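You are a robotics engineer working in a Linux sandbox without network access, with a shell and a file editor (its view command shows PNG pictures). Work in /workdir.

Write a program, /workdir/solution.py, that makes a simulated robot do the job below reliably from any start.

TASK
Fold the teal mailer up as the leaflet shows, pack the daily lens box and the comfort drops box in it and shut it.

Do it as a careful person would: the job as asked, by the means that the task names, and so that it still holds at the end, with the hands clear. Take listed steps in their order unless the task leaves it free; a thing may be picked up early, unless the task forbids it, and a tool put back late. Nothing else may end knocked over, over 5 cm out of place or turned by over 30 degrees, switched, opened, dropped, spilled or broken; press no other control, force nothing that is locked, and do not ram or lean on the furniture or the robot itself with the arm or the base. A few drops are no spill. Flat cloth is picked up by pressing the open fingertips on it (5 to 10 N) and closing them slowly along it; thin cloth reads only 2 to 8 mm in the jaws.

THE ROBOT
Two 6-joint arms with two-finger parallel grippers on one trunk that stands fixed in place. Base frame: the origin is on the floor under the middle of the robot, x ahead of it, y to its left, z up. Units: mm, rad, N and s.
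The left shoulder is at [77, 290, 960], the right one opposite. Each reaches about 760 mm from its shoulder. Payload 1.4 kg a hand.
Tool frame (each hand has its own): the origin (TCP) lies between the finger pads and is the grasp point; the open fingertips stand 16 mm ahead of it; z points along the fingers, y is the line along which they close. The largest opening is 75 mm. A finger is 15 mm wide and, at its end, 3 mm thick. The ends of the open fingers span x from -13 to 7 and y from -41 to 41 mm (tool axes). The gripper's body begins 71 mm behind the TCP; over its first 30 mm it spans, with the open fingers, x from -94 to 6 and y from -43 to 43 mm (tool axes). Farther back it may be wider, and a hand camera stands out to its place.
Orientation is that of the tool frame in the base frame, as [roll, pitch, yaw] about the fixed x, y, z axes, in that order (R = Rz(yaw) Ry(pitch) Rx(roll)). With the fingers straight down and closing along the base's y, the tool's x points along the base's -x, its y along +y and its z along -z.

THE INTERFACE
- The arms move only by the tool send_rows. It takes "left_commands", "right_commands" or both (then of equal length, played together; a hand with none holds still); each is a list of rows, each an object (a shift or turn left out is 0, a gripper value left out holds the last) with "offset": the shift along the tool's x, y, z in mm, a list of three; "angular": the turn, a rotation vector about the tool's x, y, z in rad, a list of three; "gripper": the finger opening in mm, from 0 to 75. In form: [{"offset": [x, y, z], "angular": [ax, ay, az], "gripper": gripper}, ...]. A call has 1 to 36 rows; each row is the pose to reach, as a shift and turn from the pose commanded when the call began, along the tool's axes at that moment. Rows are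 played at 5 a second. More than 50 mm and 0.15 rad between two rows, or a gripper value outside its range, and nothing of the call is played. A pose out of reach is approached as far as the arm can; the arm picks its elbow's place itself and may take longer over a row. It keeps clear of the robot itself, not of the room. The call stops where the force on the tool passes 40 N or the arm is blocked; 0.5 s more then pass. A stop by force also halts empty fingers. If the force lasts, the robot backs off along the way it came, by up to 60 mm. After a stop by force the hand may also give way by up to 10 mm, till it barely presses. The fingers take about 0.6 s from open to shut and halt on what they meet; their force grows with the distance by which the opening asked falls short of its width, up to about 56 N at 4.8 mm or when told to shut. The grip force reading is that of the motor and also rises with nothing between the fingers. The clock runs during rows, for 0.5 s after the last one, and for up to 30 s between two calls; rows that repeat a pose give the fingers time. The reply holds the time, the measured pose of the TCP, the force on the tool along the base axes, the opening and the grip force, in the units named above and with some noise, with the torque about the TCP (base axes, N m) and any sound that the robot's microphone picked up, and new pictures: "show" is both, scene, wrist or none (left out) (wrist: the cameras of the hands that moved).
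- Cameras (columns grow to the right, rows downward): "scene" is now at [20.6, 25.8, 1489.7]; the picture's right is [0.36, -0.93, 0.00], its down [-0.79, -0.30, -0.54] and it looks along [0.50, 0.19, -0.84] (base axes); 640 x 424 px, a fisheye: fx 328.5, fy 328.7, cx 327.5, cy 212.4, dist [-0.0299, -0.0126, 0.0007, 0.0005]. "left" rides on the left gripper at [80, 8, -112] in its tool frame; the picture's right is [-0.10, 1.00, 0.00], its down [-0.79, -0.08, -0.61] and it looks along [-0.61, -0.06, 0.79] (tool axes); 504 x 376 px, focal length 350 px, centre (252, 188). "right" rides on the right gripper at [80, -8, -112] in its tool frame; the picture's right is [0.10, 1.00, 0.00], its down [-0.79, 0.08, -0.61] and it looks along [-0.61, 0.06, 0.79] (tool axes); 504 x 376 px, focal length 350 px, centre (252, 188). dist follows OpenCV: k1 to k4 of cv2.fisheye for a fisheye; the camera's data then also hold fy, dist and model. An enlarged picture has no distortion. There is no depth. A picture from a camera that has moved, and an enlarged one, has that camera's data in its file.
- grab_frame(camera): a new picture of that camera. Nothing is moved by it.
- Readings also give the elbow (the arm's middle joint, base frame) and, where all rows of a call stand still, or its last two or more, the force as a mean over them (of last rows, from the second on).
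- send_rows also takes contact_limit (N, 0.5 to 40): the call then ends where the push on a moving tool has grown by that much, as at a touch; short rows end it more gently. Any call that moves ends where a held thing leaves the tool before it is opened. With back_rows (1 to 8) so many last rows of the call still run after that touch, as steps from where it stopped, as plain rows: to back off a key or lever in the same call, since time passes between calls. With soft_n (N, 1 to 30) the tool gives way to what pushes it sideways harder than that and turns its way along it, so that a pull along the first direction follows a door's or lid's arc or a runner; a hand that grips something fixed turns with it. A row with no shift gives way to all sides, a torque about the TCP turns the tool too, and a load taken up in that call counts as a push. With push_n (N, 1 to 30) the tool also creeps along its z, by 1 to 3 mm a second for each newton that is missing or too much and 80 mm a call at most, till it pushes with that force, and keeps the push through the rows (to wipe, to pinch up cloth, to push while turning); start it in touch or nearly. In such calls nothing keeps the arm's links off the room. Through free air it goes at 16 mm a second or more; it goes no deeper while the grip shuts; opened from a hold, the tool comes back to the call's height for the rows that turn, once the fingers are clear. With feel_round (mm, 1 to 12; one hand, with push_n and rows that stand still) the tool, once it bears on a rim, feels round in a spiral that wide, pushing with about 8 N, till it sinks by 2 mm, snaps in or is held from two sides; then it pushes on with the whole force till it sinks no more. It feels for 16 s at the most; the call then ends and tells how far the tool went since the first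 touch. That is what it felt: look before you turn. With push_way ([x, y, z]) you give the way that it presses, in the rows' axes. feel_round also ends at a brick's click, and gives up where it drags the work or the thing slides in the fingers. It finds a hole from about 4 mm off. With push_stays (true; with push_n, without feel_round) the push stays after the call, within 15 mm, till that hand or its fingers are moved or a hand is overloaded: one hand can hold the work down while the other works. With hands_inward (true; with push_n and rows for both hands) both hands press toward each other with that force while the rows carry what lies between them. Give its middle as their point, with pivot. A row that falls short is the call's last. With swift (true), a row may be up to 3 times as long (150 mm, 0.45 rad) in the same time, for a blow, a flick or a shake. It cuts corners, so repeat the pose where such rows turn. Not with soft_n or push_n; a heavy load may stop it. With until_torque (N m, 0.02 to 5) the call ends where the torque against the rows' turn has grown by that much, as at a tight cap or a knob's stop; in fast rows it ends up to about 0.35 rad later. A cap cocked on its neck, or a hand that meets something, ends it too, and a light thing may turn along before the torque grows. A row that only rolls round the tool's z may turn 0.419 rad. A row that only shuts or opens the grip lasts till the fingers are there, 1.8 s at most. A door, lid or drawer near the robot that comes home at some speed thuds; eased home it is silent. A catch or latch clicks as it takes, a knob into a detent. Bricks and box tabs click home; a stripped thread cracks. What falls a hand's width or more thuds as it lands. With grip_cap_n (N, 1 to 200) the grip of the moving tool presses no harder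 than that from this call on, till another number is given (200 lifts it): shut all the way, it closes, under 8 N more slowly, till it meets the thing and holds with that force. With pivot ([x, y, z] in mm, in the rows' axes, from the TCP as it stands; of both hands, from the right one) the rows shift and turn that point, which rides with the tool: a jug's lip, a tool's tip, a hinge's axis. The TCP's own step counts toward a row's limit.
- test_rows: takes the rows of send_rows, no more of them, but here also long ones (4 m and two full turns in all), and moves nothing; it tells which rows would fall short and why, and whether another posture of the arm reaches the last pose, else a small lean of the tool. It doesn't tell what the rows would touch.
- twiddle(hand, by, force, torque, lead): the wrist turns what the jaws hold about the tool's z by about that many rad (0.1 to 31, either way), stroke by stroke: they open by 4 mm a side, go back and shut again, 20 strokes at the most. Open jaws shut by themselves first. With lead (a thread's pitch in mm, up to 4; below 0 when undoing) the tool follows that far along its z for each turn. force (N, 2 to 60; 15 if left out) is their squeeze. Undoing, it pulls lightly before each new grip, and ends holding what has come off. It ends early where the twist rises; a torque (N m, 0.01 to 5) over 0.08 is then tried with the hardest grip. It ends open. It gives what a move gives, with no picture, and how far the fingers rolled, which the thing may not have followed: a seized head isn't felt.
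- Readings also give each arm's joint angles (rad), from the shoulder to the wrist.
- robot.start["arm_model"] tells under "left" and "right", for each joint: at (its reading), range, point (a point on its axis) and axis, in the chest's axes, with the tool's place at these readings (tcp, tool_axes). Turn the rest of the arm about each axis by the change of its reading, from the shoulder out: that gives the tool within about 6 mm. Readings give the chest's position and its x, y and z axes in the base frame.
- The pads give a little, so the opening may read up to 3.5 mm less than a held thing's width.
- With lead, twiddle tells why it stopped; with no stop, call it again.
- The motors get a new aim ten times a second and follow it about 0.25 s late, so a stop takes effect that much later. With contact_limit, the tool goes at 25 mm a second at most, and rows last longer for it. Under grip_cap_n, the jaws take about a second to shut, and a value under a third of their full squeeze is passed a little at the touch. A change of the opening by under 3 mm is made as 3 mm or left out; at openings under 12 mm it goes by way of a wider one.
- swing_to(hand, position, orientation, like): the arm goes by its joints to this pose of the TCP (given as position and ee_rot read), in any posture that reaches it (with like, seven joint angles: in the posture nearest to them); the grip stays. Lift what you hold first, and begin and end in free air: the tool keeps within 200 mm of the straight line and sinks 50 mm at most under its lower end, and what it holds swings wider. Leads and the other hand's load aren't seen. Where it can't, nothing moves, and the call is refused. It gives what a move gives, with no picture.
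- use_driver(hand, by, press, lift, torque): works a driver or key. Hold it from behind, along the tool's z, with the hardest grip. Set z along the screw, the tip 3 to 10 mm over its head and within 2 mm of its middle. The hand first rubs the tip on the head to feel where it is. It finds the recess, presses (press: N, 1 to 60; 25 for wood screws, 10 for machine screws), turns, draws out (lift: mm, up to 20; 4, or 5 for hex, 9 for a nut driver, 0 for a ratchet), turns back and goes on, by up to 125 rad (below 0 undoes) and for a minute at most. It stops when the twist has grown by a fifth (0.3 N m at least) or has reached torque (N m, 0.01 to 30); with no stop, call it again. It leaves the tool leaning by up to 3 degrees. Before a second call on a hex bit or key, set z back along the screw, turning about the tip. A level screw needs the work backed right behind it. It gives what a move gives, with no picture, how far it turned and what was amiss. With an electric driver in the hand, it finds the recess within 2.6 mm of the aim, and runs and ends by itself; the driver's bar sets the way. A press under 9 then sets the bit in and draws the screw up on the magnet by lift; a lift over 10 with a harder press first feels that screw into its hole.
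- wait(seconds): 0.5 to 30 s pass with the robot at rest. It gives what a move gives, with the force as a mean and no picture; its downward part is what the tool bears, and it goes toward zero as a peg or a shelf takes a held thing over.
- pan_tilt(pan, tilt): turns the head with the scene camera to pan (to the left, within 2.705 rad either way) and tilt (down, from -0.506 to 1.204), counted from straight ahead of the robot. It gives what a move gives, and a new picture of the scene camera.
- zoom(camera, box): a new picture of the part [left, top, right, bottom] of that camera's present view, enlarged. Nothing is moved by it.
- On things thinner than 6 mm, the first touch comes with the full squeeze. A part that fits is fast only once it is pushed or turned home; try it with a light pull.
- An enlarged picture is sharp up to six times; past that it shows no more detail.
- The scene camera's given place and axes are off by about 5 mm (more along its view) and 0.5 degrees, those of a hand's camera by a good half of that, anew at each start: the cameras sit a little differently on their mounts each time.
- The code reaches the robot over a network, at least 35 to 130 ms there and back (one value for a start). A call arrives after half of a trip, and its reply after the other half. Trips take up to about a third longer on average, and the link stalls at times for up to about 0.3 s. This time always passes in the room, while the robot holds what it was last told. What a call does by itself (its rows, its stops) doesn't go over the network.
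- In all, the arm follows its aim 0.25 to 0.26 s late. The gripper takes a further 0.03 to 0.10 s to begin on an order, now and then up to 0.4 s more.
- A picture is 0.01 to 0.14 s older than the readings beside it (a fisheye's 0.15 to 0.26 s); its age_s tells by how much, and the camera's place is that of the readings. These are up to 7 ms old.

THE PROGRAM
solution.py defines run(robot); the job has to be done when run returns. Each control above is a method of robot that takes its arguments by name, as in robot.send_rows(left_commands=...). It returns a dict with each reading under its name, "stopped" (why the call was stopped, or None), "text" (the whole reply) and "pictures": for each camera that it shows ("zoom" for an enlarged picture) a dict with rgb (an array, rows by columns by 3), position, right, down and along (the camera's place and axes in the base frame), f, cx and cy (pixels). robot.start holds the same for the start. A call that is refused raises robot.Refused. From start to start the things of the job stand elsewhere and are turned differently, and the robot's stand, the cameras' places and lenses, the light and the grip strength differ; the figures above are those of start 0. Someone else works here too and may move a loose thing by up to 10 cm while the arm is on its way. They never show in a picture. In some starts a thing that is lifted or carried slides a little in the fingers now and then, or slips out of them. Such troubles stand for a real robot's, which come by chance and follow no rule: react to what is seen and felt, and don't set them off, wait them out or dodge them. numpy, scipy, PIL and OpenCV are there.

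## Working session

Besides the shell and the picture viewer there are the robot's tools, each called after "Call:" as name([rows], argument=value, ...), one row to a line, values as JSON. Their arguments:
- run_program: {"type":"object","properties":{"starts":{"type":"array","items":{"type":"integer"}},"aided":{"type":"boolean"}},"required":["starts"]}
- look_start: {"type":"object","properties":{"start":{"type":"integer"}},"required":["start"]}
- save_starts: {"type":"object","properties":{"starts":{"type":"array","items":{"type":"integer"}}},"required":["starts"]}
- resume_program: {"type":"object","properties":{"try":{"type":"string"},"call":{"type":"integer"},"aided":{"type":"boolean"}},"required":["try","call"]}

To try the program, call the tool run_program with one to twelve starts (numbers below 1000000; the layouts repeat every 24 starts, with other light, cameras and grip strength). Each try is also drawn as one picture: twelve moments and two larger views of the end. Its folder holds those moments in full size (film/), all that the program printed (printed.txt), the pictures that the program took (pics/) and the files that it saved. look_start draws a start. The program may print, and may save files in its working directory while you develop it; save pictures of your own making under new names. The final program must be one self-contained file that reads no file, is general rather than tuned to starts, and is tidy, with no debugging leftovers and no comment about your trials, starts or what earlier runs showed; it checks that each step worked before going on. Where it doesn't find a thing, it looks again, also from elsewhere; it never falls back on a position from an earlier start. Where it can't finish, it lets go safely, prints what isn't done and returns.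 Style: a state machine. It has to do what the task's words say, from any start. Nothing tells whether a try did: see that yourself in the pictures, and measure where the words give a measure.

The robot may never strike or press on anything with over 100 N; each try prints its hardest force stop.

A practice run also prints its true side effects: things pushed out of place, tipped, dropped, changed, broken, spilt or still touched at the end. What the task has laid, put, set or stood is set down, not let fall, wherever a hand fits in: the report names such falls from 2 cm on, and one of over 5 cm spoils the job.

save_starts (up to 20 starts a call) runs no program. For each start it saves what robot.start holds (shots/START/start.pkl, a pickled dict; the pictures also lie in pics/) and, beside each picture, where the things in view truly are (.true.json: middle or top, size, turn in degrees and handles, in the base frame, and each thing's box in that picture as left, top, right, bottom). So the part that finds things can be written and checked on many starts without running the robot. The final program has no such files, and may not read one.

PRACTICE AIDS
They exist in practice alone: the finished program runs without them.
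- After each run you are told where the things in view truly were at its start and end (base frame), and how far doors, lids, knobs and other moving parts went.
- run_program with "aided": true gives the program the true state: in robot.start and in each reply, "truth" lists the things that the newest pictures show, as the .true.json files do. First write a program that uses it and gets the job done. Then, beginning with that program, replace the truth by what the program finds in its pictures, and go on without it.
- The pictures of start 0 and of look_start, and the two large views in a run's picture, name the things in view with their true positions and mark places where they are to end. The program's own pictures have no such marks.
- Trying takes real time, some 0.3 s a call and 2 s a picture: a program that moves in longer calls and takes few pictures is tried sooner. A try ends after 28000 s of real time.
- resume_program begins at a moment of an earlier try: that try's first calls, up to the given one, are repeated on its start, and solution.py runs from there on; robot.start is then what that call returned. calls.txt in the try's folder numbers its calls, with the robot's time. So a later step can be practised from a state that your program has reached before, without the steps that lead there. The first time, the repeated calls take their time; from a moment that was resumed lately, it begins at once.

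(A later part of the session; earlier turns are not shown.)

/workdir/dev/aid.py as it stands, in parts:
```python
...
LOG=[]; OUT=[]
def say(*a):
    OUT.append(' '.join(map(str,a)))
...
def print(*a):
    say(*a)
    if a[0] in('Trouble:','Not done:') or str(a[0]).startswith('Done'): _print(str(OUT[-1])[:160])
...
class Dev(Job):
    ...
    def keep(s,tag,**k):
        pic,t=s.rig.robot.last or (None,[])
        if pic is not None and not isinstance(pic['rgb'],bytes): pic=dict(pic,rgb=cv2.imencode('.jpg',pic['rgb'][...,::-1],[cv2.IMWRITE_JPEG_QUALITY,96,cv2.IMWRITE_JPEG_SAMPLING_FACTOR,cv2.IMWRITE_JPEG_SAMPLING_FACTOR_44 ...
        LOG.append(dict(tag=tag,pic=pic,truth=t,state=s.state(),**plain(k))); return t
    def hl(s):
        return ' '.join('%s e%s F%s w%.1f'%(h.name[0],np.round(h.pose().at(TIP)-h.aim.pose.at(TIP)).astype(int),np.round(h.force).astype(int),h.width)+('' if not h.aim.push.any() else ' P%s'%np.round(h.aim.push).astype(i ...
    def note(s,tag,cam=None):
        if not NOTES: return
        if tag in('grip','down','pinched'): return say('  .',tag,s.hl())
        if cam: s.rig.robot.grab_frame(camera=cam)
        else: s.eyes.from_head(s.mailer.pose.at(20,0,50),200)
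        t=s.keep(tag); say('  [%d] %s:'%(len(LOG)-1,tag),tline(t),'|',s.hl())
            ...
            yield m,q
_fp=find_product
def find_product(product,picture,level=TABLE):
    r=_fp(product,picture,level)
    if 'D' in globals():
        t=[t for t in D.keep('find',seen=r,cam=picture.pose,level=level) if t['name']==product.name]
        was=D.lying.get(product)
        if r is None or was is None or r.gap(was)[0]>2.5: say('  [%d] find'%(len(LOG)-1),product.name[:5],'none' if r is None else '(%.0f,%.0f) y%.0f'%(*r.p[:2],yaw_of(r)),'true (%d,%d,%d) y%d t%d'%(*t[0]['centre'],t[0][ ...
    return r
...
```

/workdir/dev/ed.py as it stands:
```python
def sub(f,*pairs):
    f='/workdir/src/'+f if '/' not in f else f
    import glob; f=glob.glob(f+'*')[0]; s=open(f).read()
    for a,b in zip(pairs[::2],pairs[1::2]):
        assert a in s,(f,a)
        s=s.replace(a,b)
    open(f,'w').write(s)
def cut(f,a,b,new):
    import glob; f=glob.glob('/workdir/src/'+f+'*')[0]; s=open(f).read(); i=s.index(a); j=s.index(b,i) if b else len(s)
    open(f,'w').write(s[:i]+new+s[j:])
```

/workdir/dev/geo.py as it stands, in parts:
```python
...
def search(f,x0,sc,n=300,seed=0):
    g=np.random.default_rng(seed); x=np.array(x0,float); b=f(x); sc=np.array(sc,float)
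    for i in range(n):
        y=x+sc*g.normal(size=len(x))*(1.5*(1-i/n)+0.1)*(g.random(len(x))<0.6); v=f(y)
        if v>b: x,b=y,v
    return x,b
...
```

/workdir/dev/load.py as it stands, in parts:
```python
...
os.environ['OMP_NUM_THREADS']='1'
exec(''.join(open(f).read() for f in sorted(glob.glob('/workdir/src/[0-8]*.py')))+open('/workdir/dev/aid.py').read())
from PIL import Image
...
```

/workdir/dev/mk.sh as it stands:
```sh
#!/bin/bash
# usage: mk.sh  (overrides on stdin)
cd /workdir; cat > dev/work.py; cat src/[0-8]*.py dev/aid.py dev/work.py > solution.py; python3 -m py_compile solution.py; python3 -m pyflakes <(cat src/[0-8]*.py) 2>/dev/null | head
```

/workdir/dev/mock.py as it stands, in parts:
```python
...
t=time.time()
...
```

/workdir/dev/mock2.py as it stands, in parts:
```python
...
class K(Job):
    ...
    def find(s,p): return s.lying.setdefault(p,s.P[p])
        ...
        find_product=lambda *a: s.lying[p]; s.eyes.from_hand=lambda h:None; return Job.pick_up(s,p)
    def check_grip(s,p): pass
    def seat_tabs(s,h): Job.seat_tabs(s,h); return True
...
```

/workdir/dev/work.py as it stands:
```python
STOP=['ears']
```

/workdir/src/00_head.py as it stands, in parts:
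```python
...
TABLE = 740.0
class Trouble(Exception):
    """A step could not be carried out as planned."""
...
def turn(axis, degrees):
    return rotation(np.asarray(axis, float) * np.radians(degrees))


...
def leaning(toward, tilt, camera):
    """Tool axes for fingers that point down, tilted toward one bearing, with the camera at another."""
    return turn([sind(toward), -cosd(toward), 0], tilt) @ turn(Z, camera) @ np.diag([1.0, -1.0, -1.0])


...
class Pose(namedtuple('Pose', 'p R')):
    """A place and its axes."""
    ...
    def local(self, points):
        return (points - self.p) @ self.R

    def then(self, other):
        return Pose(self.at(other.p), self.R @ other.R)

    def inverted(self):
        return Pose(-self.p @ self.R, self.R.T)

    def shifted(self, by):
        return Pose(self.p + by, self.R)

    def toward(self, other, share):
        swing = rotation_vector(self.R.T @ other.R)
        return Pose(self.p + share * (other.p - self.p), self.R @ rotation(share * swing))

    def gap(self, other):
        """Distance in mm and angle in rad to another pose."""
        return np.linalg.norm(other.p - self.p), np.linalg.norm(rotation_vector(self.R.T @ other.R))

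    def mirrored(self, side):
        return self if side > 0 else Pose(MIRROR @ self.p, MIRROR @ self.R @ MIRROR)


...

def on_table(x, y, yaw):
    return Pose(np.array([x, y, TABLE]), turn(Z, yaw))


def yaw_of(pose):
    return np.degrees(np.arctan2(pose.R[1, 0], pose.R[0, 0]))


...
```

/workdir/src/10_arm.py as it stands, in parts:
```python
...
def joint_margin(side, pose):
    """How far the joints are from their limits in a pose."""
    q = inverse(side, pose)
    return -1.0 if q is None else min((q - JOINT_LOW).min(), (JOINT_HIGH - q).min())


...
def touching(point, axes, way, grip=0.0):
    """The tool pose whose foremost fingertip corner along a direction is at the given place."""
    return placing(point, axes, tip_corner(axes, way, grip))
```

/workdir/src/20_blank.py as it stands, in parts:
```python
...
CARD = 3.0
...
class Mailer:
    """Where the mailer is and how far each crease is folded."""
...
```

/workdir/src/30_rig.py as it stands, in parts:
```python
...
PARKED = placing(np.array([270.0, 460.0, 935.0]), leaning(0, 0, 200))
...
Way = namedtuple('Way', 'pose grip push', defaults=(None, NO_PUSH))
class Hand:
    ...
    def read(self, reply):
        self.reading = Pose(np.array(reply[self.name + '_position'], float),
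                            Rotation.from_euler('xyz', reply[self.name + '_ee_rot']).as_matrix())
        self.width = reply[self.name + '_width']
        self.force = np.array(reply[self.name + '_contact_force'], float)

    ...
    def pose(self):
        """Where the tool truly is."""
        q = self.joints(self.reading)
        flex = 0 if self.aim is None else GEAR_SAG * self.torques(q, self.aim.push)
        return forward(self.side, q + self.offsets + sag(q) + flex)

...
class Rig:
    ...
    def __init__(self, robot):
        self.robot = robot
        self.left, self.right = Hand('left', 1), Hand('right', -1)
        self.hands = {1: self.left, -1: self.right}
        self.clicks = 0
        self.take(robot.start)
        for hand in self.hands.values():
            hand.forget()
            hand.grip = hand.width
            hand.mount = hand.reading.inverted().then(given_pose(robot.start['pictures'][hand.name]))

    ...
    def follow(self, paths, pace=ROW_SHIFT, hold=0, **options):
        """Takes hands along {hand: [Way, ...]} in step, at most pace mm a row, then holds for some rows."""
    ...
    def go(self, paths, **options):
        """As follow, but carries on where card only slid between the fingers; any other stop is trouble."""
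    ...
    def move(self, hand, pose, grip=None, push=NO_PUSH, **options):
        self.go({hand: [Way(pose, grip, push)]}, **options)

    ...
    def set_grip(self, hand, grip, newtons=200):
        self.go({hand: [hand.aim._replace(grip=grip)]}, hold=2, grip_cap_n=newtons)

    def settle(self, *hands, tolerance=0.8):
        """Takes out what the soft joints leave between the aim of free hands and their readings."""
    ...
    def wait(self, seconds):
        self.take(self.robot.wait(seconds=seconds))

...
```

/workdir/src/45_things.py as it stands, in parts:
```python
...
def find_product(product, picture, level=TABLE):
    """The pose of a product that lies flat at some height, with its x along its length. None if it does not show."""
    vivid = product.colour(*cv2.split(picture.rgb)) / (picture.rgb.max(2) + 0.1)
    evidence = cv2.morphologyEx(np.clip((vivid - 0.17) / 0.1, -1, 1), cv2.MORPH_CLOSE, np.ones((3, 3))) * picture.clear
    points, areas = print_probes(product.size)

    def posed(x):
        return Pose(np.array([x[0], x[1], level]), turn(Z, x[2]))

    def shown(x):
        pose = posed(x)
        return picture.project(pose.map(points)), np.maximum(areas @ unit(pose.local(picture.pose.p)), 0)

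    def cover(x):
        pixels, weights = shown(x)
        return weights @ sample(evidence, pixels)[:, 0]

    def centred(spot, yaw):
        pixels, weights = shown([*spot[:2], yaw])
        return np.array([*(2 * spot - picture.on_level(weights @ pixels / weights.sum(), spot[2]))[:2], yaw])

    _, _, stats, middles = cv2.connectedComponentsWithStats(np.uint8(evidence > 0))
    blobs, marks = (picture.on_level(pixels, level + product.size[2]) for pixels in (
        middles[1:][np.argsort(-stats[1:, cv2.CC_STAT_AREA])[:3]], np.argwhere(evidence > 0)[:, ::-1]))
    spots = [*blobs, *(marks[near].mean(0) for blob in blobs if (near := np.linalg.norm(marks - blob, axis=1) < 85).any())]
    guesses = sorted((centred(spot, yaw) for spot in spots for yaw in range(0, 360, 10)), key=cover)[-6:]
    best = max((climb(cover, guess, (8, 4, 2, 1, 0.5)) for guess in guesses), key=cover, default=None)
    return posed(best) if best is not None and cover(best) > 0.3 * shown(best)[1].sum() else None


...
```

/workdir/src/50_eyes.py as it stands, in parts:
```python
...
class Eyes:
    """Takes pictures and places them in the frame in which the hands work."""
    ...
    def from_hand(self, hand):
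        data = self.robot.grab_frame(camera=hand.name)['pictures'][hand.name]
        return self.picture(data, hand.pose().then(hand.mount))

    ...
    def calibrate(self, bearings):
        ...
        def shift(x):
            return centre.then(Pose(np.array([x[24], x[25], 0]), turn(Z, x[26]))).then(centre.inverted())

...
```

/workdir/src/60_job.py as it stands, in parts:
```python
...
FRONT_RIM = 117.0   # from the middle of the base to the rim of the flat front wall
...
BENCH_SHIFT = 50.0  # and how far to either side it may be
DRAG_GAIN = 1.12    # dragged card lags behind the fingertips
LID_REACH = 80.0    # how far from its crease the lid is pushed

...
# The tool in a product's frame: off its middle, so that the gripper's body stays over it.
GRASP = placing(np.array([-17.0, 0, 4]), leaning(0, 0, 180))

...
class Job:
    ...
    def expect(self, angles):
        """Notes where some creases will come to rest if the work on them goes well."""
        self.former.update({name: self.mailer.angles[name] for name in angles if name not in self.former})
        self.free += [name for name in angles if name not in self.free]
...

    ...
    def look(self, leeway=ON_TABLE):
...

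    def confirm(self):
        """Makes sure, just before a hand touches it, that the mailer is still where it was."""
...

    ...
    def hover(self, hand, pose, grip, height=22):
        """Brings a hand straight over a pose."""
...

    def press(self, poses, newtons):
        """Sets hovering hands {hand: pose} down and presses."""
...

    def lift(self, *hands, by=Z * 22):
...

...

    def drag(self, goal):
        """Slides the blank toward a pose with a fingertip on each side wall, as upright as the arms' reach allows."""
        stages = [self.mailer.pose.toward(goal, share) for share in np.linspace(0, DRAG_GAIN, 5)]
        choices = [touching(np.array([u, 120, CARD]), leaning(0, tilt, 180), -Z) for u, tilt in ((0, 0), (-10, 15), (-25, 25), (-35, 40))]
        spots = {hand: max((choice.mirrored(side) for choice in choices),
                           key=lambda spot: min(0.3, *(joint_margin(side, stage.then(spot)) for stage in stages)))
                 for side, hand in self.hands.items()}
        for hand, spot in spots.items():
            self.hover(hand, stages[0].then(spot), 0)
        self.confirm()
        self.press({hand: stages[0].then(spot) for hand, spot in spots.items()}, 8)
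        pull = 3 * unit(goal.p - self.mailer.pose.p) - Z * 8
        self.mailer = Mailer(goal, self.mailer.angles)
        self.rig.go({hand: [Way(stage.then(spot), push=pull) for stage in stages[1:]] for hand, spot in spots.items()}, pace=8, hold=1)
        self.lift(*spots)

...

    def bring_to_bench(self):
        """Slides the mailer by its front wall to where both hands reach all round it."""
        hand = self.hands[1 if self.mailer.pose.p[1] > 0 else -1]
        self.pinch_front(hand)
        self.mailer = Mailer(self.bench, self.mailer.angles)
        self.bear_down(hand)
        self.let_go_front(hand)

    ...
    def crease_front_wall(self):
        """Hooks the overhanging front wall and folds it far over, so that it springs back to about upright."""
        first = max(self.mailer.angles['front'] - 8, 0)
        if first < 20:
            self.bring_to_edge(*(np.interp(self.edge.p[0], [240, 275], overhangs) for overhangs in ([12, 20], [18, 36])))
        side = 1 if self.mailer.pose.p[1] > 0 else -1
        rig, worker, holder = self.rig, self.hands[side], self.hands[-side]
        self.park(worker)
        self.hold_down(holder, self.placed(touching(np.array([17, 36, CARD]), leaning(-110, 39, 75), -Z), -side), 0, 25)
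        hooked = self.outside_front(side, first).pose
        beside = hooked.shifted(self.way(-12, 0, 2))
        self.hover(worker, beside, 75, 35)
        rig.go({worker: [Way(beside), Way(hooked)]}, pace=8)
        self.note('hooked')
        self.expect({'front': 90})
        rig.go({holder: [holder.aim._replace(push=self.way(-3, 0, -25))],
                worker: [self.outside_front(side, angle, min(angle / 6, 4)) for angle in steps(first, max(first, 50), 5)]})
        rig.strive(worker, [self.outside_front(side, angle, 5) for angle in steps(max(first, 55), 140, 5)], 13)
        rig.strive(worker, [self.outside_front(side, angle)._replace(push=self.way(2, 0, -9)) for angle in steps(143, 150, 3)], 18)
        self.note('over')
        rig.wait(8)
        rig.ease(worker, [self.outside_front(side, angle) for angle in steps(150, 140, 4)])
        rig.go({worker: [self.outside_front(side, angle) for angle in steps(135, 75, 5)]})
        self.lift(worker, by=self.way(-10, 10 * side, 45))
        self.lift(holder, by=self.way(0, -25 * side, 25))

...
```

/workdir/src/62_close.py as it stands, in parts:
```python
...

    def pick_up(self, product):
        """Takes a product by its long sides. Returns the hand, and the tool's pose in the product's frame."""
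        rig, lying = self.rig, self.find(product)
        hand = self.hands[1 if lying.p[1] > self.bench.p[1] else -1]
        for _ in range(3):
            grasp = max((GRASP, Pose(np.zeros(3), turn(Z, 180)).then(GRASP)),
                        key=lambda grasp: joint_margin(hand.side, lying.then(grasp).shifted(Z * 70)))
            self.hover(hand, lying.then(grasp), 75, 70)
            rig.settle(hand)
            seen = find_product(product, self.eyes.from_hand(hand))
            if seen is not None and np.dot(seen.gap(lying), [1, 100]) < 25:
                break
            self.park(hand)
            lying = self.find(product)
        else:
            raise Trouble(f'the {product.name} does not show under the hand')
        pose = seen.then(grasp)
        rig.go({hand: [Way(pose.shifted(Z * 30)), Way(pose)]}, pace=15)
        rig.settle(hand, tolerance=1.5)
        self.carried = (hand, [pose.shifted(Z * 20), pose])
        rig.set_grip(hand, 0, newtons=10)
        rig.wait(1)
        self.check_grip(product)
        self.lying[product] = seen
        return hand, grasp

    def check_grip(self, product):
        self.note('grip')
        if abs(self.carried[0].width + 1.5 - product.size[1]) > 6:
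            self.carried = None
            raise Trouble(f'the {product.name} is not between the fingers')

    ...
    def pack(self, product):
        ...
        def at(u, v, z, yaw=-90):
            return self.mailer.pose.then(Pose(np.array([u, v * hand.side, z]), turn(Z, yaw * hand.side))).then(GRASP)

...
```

View /workdir/pics/s.png

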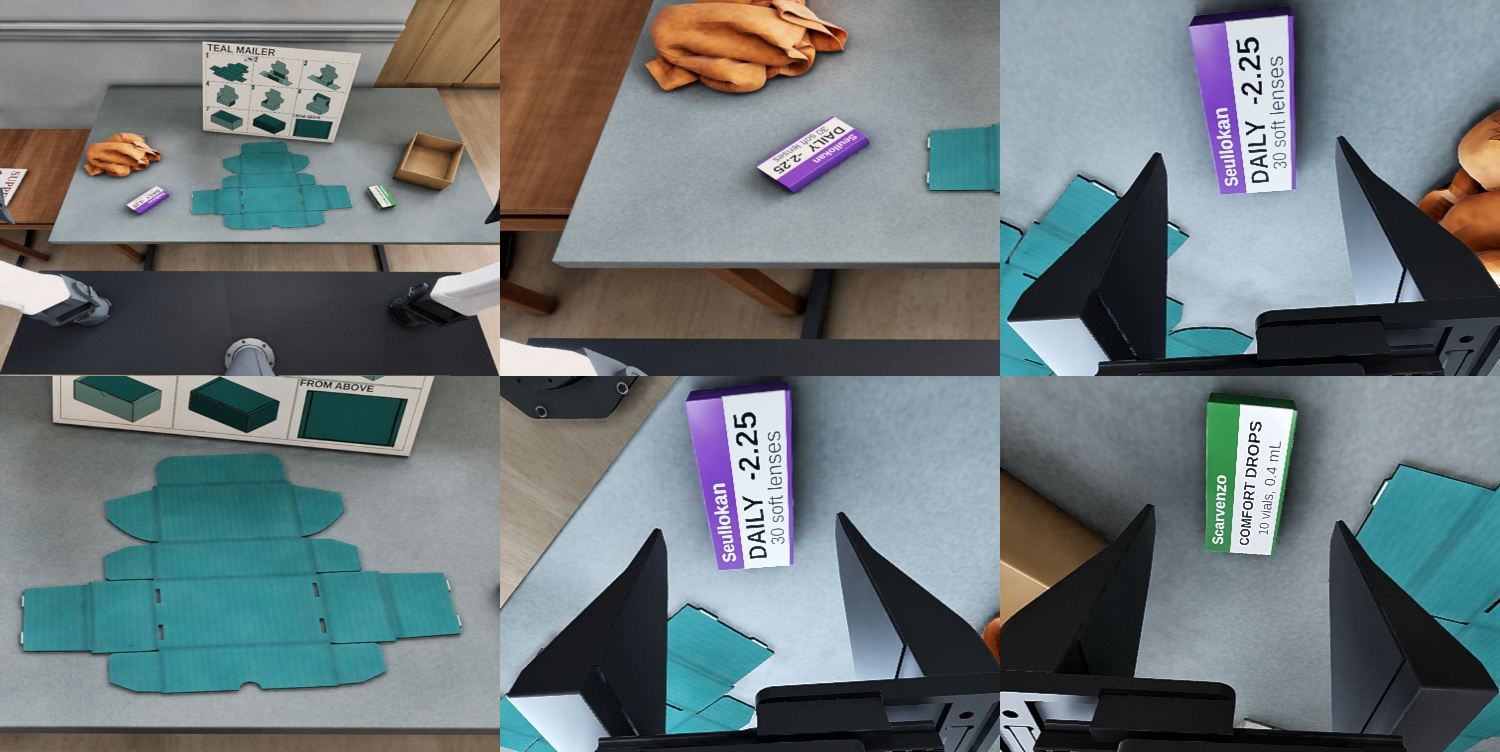

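```bash
cd /workdir; cat > dev/lg.sh <<'E'
#!/bin/bash
# lg.sh run [from-pattern]  : compact log
f=$(ls -d /workdir/runs/$1*/log.txt | head -1)
sed -n "/${2:-.}/,/${3:-^zzz}/p" $f | sed -E 's/ [lr] e\[[^]]*\] F\[[^]]*\] w[0-9.]+$//; /look/s/ [lr] e\[.*$//; s/ +/ /g; s/\[ /[/g' | grep -v '^ *\. \(grip\|down\)' | cut -c1-${W:-200}
E
chmod +x dev/lg.sh; dev/lg.sh 058_start1/../058_start1 2>/dev/null | head -0; sed -i 's#runs/$1\*/log.txt#runs/$1/log.txt#' dev/lg.sh; dev/lg.sh 058_start1 'raise the back' | awk '!/look/ || NR%2' | head -70
```

```text
Step: raise the back wall
 [16] look q0.95 M(390,-58) y-4 err(-2,-4) 0.2 t0 
 [18] look q0.93 M(381,-53) y-2 err(-2,-5) -0.3 t0 
 [20] look q0.94 M(381,-53) y-2 err(-2,-5) -0.3 t0 
 [22] look q0.94 M(380,-52) y-2 err(-2,-5) -0.1 t0 
 [24] look q0.96 M(380,-52) y-2 err(-2,-5) -0.1 t0 
 from [('raise_back_wall', 1299), ('bring_to_edge', 1279)]
Trouble: the blank would not come to the table's edge
 at l e[-1 -1 -1] F[-1 1 -2] w0.0
 [25] trouble: M(382,-47,742) y-2 t0 | l e[-1 -1 -1] F[-1 1 -2] w0.0
 [27] look q0.94 M(380,-52) y-2 err(-2,-5) -0.0 t0 
@271 [30] t=194.0
Step: raise the back wall
 [32] look q0.96 M(380,-52) y-2 err(-2,-5) -0.1 t0 
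 [34] look q0.94 M(380,-52) y-2 err(-2,-5) -0.1 t0 
 [36] look q0.96 M(380,-52) y-2 err(-2,-5) -0.1 t0 
 [38] look q0.95 M(380,-52) y-2 err(-2,-5) -0.0 t0 
 [40] look q0.96 M(380,-52) y-2 err(-2,-5) -0.0 t0 
 from [('raise_back_wall', 1299), ('bring_to_edge', 1279)]
Trouble: the blank would not come to the table's edge
 at l e[2 -1 0] F[1 -1 -2] w0.0
 [41] trouble: M(382,-47,742) y-2 t0 | l e[2 -1 0] F[1 -1 -2] w0.0
 [43] look q0.94 M(380,-52) y-2 err(-2,-5) -0.0 t0 
@370 [46] t=254.2
Step: raise the back wall
 [48] look q0.96 M(380,-52) y-2 err(-2,-5) -0.1 t0 
 [50] look q0.95 M(380,-51) y-2 err(-2,-4) -0.0 t0 
 [52] look q0.93 M(379,-50) y-2 err(-2,-4) -0.6 t0 
 [54] tipped: M(379,-46,757) y-1 t9 front=-3 | l e[1 1 0] F[-4 0 2] w75.0 r e[1 -1 1] F[0 0 6] w0.0 P[0 0 -3]
 [56] rolled: M(383,-46,741) y-2 t0 Lw=4 back=102 lid=6 | l e[3 1 0] F[4 0 -2] w29.9 r e[2 3 0] F[-4 -1 24] w0.0 P[0 0 -15]
@478 [60] t=338.2
Step: fold the front wall up
 [61] look q0.90 M(380,-50) y-2 err(-3,-4) -0.3 t0 back=44/45 Lw=0/4
 [63] look q0.88 M(380,-50) y-2 err(-2,-4) -0.1 t0 back=44/45 Lw=0/4
 [65] look q0.95 M(379,-50) y-2 err(-3,-4) 0.1 t0 back=44/45 Lw=0/4
 [66] hooked: M(382,-46,741) y-2 t0 Lw=4 back=45 | l e[-1 4 -7] F[1 -2 28] w0.0 P[0 0 -25]
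 [67] over: M(382,-46,741) y-2 t0 Lfe=-14 Lw=4 Rfe=-14 back=45 front=142 | l e[-2 2 -7] F[4 -2 27] w0.0 P[-3 0 -25] r e[-20 -7 -8] F[-12 -2 7] w30.9 P[7 2 -9]
@582 [71] t=425.5
Step: fold the back wall up
 [72] look q0.98 M(379,-50) y-2 err(-3,-4) 0.4 t0 front=85/84 back=44/45
 [73] over: M(382,-45,741) y-2 t0 Lw=4 Rbe=-2 front=84 lid=15 | l e[0 0 1] F[2 1 4] w0.0 r e[0 0 2] F[1 -1 25] w74.5 P[0 0 -16]
 [74] look q0.95 M(379,-49) y-2 err(-3,-4) 0.1 t0 front=85 back=81 
@616 [77] t=471.8
end t=471.8
```

```bash
cd /workdir; dev/lg.sh 058_start3 | head -60
```

```text
@1 [0] t=1.4
Step: survey the table
 [1] look q0.90 M(420,-89) y4 err(-1,-5) -0.0 t0 
 [2] look q0.89 M(420,-89) y4 err(-1,-5) -0.0 t0 
 [3] look q0.89 M(420,-89) y4 err(-1,-5) -0.0 t0 
 [4] look q0.89 M(405,-82) y4 err(-16,2) 0.1 t0 
 [5] look q0.89 M(405,-82) y4 err(-16,2) 0.1 t0 
 [6] find daily (366,260) y-0 true (383,257,750) y-1 t0
 [7] find comfo (414,-410) y108 true (427,-413,749) y107 t0
@137 [8] t=116.4
Step: lay the daily lens box aside
 [10] find daily (364,264) y0 true (383,257,750) y-1 t0
 STOP stopped in row 2 (left hand): the force on the tool passed its limit a
 from [('move_aside', 1633), ('pick_up', 1600), ('settle', 517), ('go', 478)]
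Trouble: a move was stopped: stopped in row 2 (left hand): the force on the tool passed its limit at 40 N (the readings are from after the stop); the commanded pose is now the measured one
 at
 [11] trouble: M(421,-84,741) y4 t0 |
 [12] look q0.90 M(405,-82) y4 err(-16,2) 0.1 t0 
 [13] look q0.89 M(405,-82) y4 err(-16,2) 0.1 t0 
 [14] find daily (388,204) y4 true (405,202,750) y4 t0
@161 [16] t=132.6
Step: lay the daily lens box aside
 [18] find daily (385,208) y4 true (405,202,750) y4 t0
 [19] look q0.89 M(405,-82) y4 err(-16,2) 0.1 t0 
 [20] find daily (347,330) y0 true (365,328,750) y0 t0
@198 [22] t=161.0
Step: lay the comfort drops box aside
 [24] find comfo (411,-411) y108 true (427,-413,749) y107 t0
 [25] look q0.90 M(405,-82) y4 err(-16,2) 0.1 t0 
 [27] find comfo (349,-434) y178 true (362,-437,749) y178 t0
@239 [28] t=191.7
Step: raise the back wall
 [29] look q0.90 M(405,-82) y4 err(-16,2) 0.0 t0 
 [30] look q0.94 M(322,-54) y0 err(-16,2) 0.1 t0 
 [31] look q0.93 M(322,-53) y0 err(-16,3) 0.1 t0 
 [32] look q0.93 M(320,-53) y0 err(-16,2) 0.0 t0 
 [33] look q0.93 M(321,-52) y0 err(-15,3) 0.0 t0 
 [34] look q0.95 M(320,-52) y-0 err(-16,2) -0.0 t0 
 [35] look q0.91 M(320,-52) y-0 err(-16,2) -0.0 t0 
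 [36] look q0.96 M(320,-52) y-0 err(-16,2) -0.0 t0 
 [37] look q0.91 M(320,-52) y-0 err(-16,2) -0.0 t0 
 [38] look q0.97 M(320,-52) y-0 err(-16,2) -0.0 t0 
 from [('raise_back_wall', 1299), ('bring_to_edge', 1279)]
Trouble: the blank would not come to the table's edge
 at l e[1 -2 0] F[2 0 -2] w0.0
 [39] trouble: M(336,-54,742) y0 t0 | l e[1 -2 0] F[2 0 -2] w0.0
 [40] look q0.89 M(320,-52) y-0 err(-16,2) -0.0 t0 
 [41] look q0.92 M(320,-52) y-0 err(-16,2) -0.0 t0 
@356 [44] t=275.9
Step: raise the back wall
 [45] look q0.91 M(320,-52) y0 err(-16,2) 0.0 t0 
 [46] look q0.90 M(320,-52) y-0 err(-16,2) -0.0 t0 
 [47] look q0.93 M(320,-52) y-0 err(-16,2) -0.0 t0 
 [48] look q0.93 M(319,-51) y-0 err(-16,3) -0.1 t0 
 [49] look q0.92 M(319,-51) y-0 err(-16,3) -0.0 t0 
 [50] look q0.93 M(319,-51) y-0 err(-16,3) -0.1 t0 
 [51] look q0.90 M(319,-51) y-0 err(-16,3) -0.0 t0 
 [52] look q0.89 M(319,-51) y-0 err(-16,2) -0.0 t0 
 [53] look q0.94 M(319,-51) y0 err(-16,2) 0.0 t0 
 [54] look q0.87 M(319,-51) y-0 err(-15,2) -0.0 t0 
```

```bash
cd /workdir; cat > /tmp/e.py <<'E'
exec(open('/workdir/dev/ed.py').read())
sub('30',"hand.grip = hand.width\n","hand.grip = min(hand.width, 75)\n")
sub('60',"DRAG_GAIN = 1.12    # dragged card lags behind the fingertips\n","")
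cut('60','    def drag(self, goal):','    def bring_to_bench','''    def drag(self, goal, arrived):
        """Slides the blank to a pose with a fingertip on each side wall, as upright as the arms' reach allows."""
        aim, beyond = self.mailer.pose, np.zeros(3)
        choices = [touching(np.array([u, 120, CARD]), leaning(0, tilt, 180), -Z) for u, tilt in ((0, 0), (-10, 15), (-25, 25), (-35, 40))]
        spots = {hand: max((choice.mirrored(side) for choice in choices),
                           key=lambda spot: min(0.3, *(joint_margin(side, pose.then(spot)) for pose in (aim, goal))))
                 for side, hand in self.hands.items()}
        for hand, spot in spots.items():
            self.hover(hand, aim.then(spot), 0)
        self.confirm()
        self.press({hand: aim.then(spot) for hand, spot in spots.items()}, 8)
        for _ in range(8):
            last, aim = aim, goal.then(on_table(*beyond).shifted(-Z * TABLE))
            self.mailer = Mailer(goal, self.mailer.angles)
            self.rig.go({hand: [Way(last.toward(aim, share).then(spot), push=-Z * 8) for share in (0.25, 0.5, 0.75, 1)]
                         for hand, spot in spots.items()}, pace=8, hold=1)
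            self.look()
            if arrived():
                break
            short = self.mailer.pose.inverted().then(goal)
            beyond = np.clip(beyond + 0.9 * np.array([*short.p[:2], yaw_of(short)]), (-20, -20, -8), (20, 20, 8))
        self.lift(*spots)

    def bring_to_edge(self, least, most):
        """Drags the blank until its flat front wall stands out over the table's edge by so many mm."""
        goal = self.edge.shifted(self.edge.R[:, 0] * (FRONT_RIM - (least + most) / 2))

        def arrived(slack=1.0):
            off, skew = np.abs(goal.local(self.mailer.pose.p)), goal.gap(self.mailer.pose)[1]
            return off[0] < slack * (most - least) / 2 and off[1] < 15 and skew < slack * 0.03

        if not arrived():
            self.drag(goal, partial(arrived, 0.6))
            self.look()
        if not arrived():
            raise Trouble('the blank would not come to the table\\'s edge')

''')
sub('60',"self.expect({'front': 90})\n        rig.go({holder","self.expect({'front': 90, ('front ear', 1): -9, ('front ear', -1): -9})\n        rig.go({holder")
cut('62','    def pick_up(self, product):','    def check_grip','''    def under_hand(self, hand, product, expected, tolerance):
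        """Where the hand's camera shows a product that should lie there."""
        seen = find_product(product, self.eyes.from_hand(hand), expected.p[2])
        if seen is None or np.dot(seen.gap(expected), [1, 100]) > tolerance:
            raise Trouble(f'the {product.name} is not where it was')
        return seen

    def pick_up(self, product):
        """Takes a product by its long sides, looking as the hand comes down. Returns the hand, and its pose on the product."""
        rig, lying = self.rig, self.find(product)
        hand = self.hands[1 if lying.p[1] > self.bench.p[1] else -1]
        grasp = max((GRASP, Pose(np.zeros(3), turn(Z, 180)).then(GRASP)),
                    key=lambda grasp: joint_margin(hand.side, lying.then(grasp).shifted(Z * 70)))
        self.hover(hand, lying.then(grasp), 75, 70)
        lying = self.under_hand(hand, product, lying, 30)
        rig.move(hand, lying.then(grasp).shifted(Z * 26), pace=15)
        rig.settle(hand)
        lying = self.lying[product] = self.under_hand(hand, product, lying, 15)
        rig.move(hand, lying.then(grasp), pace=3, contact_limit=9)
        self.under_hand(hand, product, lying, 12)
        self.carried = (hand, [lying.then(grasp).shifted(Z * height) for height in (20, 0)])
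        rig.set_grip(hand, 0, newtons=10)
        rig.wait(1)
        self.check_grip(product)
        return hand, grasp

''')
sub('62',"        self.note('grip')\n","        self.note('grip', product)\n")
sub('/workdir/dev/aid.py',"        if tag in('grip','down','pinched'): return say('  .',tag,s.hl())\n","""        if tag in('down','pinched'): return say('  .',tag,s.hl())
        if tag=='grip':
            h=s.carried[0]; P=h.pose().then(GRASP.inverted()); pic=s.eyes.from_hand(h); r=_fp(cam,pic,P.p[2]); t=[t for t in s.keep('grip',cam=pic.pose,level=P.p[2]) if t['name']==cam.name]
            return say('  [%d] grip'%(len(LOG)-1),'none' if r is None else '%s y%.0f'%(np.round(P.local(r.p)[:2],1),yaw_of(P.inverted().then(r))),'true %s t%d'%(np.round(P.local(np.array(t[0]['centre']))).astype(int),t[0]['tilt']) if t else '',s.hl())
""","_fp=find_product\n","""_cal=Eyes.calibrate
def cal(s,bearings):
    D.keep('cal',bearings=[tuple(b) for b in bearings]); _cal(s,bearings); say('  cal',len(bearings),[np.round(h.offsets*1000).astype(int).tolist() for h in s.rig.hands.values()])
Eyes.calibrate=cal
_fp=find_product
""","if np.linalg.norm(h.aim.pose.p-PARKED.mirrored(h.side).p)>5)","if np.linalg.norm(h.aim.pose.p-PARKED.mirrored(h.side).p)>20)")
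E
python3 /tmp/e.py; cat > dev/lg.py <<'E'
import sys,re
# lg.py run [from] [to] : compact log; plain looks are left out
L=open(f'/workdir/runs/{sys.argv[1]}/log.txt').read().splitlines(); a=sys.argv[2] if len(sys.argv)>2 else ''; b=sys.argv[3] if len(sys.argv)>3 else None
on=False; last=None; at=''
for l in L:
    if l[:1]=='@': at=l; continue
    if a in l: on=True
    if on and b and b in l: print(at,l); break
    l=re.sub(' +',' ',l).replace('[ ','[').strip()
    if l[:5]=='Step:': l=at+' '+l[6:].upper()
    if 'look' in l[:14]:
        l=re.sub(r' [lr] e\[.*','',l); m=re.search(r'q([\d.]+) M\((\S+),(\S+)\) y(\S+)(?: err\((\S+),(\S+)\) (\S+) t(\d+))?',l); v=[float(x or 0) for x in m.groups()]
        bad=[w for w in l[m.end():].split() if '/' in w and abs(eval(w.split('=')[1].replace('/','-(')+')'))>5]
        same=last and v[0]>0.72 and max(abs(v[i]-last[i]) for i in (1,2,4,5))<2.5 and abs(v[6])<1.2 and v[7]<2 and bad_last==[w.split('=')[0] for w in bad]
        if same: continue
        last=v; bad_last=[w.split('=')[0] for w in bad]; l=l[:m.end()]+' '+' '.join(bad)
    if on: print(l[:230])
E
dev/mk.sh <<'E'
E
sed -i 's/    def check_grip(s,p): pass/    def check_grip(s,p): pass\n    def under_hand(s,h,p,e,t): return e/' dev/mock2.py; timeout 200 python3 dev/mock2.py 1 3
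```

```text
1 16 steps 717 s; cpu 6 ['Done: the mailer is folded, packed and shut.'] ['Done: the mailer is folded, packed and shut.'] {}
3 18 steps 768 s; cpu 6 ['Done: the mailer is folded, packed and shut.'] ['Done: the mailer is folded, packed and shut.'] {}
```

```bash
cd /workdir; cat > /tmp/e.py <<'E'
exec(open('/workdir/dev/ed.py').read())
sub('00','''def on_table(x, y, yaw):
    return Pose(np.array([x, y, TABLE]), turn(Z, yaw))
''','''def flat(x, y, yaw, z=0.0):
    return Pose(np.array([x, y, z]), turn(Z, yaw))


def on_table(x, y, yaw):
    return flat(x, y, yaw, TABLE)
''')
sub('60',"goal.then(on_table(*beyond).shifted(-Z * TABLE))","goal.then(flat(*beyond))","np.array([-17.0, 0, 4])","np.array([-17.0, 0, 5])")
sub('50',"centre.then(Pose(np.array([x[24], x[25], 0]), turn(Z, x[26]))).then","centre.then(flat(*x[24:])).then")
sub('45','''    def posed(x):
        return Pose(np.array([x[0], x[1], level]), turn(Z, x[2]))

''','',"pose = posed(x)","pose = flat(*x, level)","return posed(best) if","return flat(*best, level) if")
sub('62',"Pose(np.zeros(3), turn(Z, 180)).then(GRASP)","flat(0, 0, 180).then(GRASP)","Pose(np.array([u, v * hand.side, z]), turn(Z, yaw * hand.side))","flat(u, v * hand.side, yaw * hand.side, z)",
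"""        rig.move(hand, lying.then(grasp), pace=3, contact_limit=9)
""","""        rig.follow({hand: [Way(lying.then(grasp))]}, pace=3, contact_limit=11)
        if hand.pose().p[2] > lying.then(grasp).p[2] + 7:
            raise Trouble('the fingers came down on something')
""")
E
python3 /tmp/e.py; dev/mk.sh <<'E'
E
timeout 200 python3 dev/mock2.py 1
```

```text
1 16 steps 717 s; cpu 6 ['Done: the mailer is folded, packed and shut.'] ['Done: the mailer is folded, packed and shut.'] {}
```

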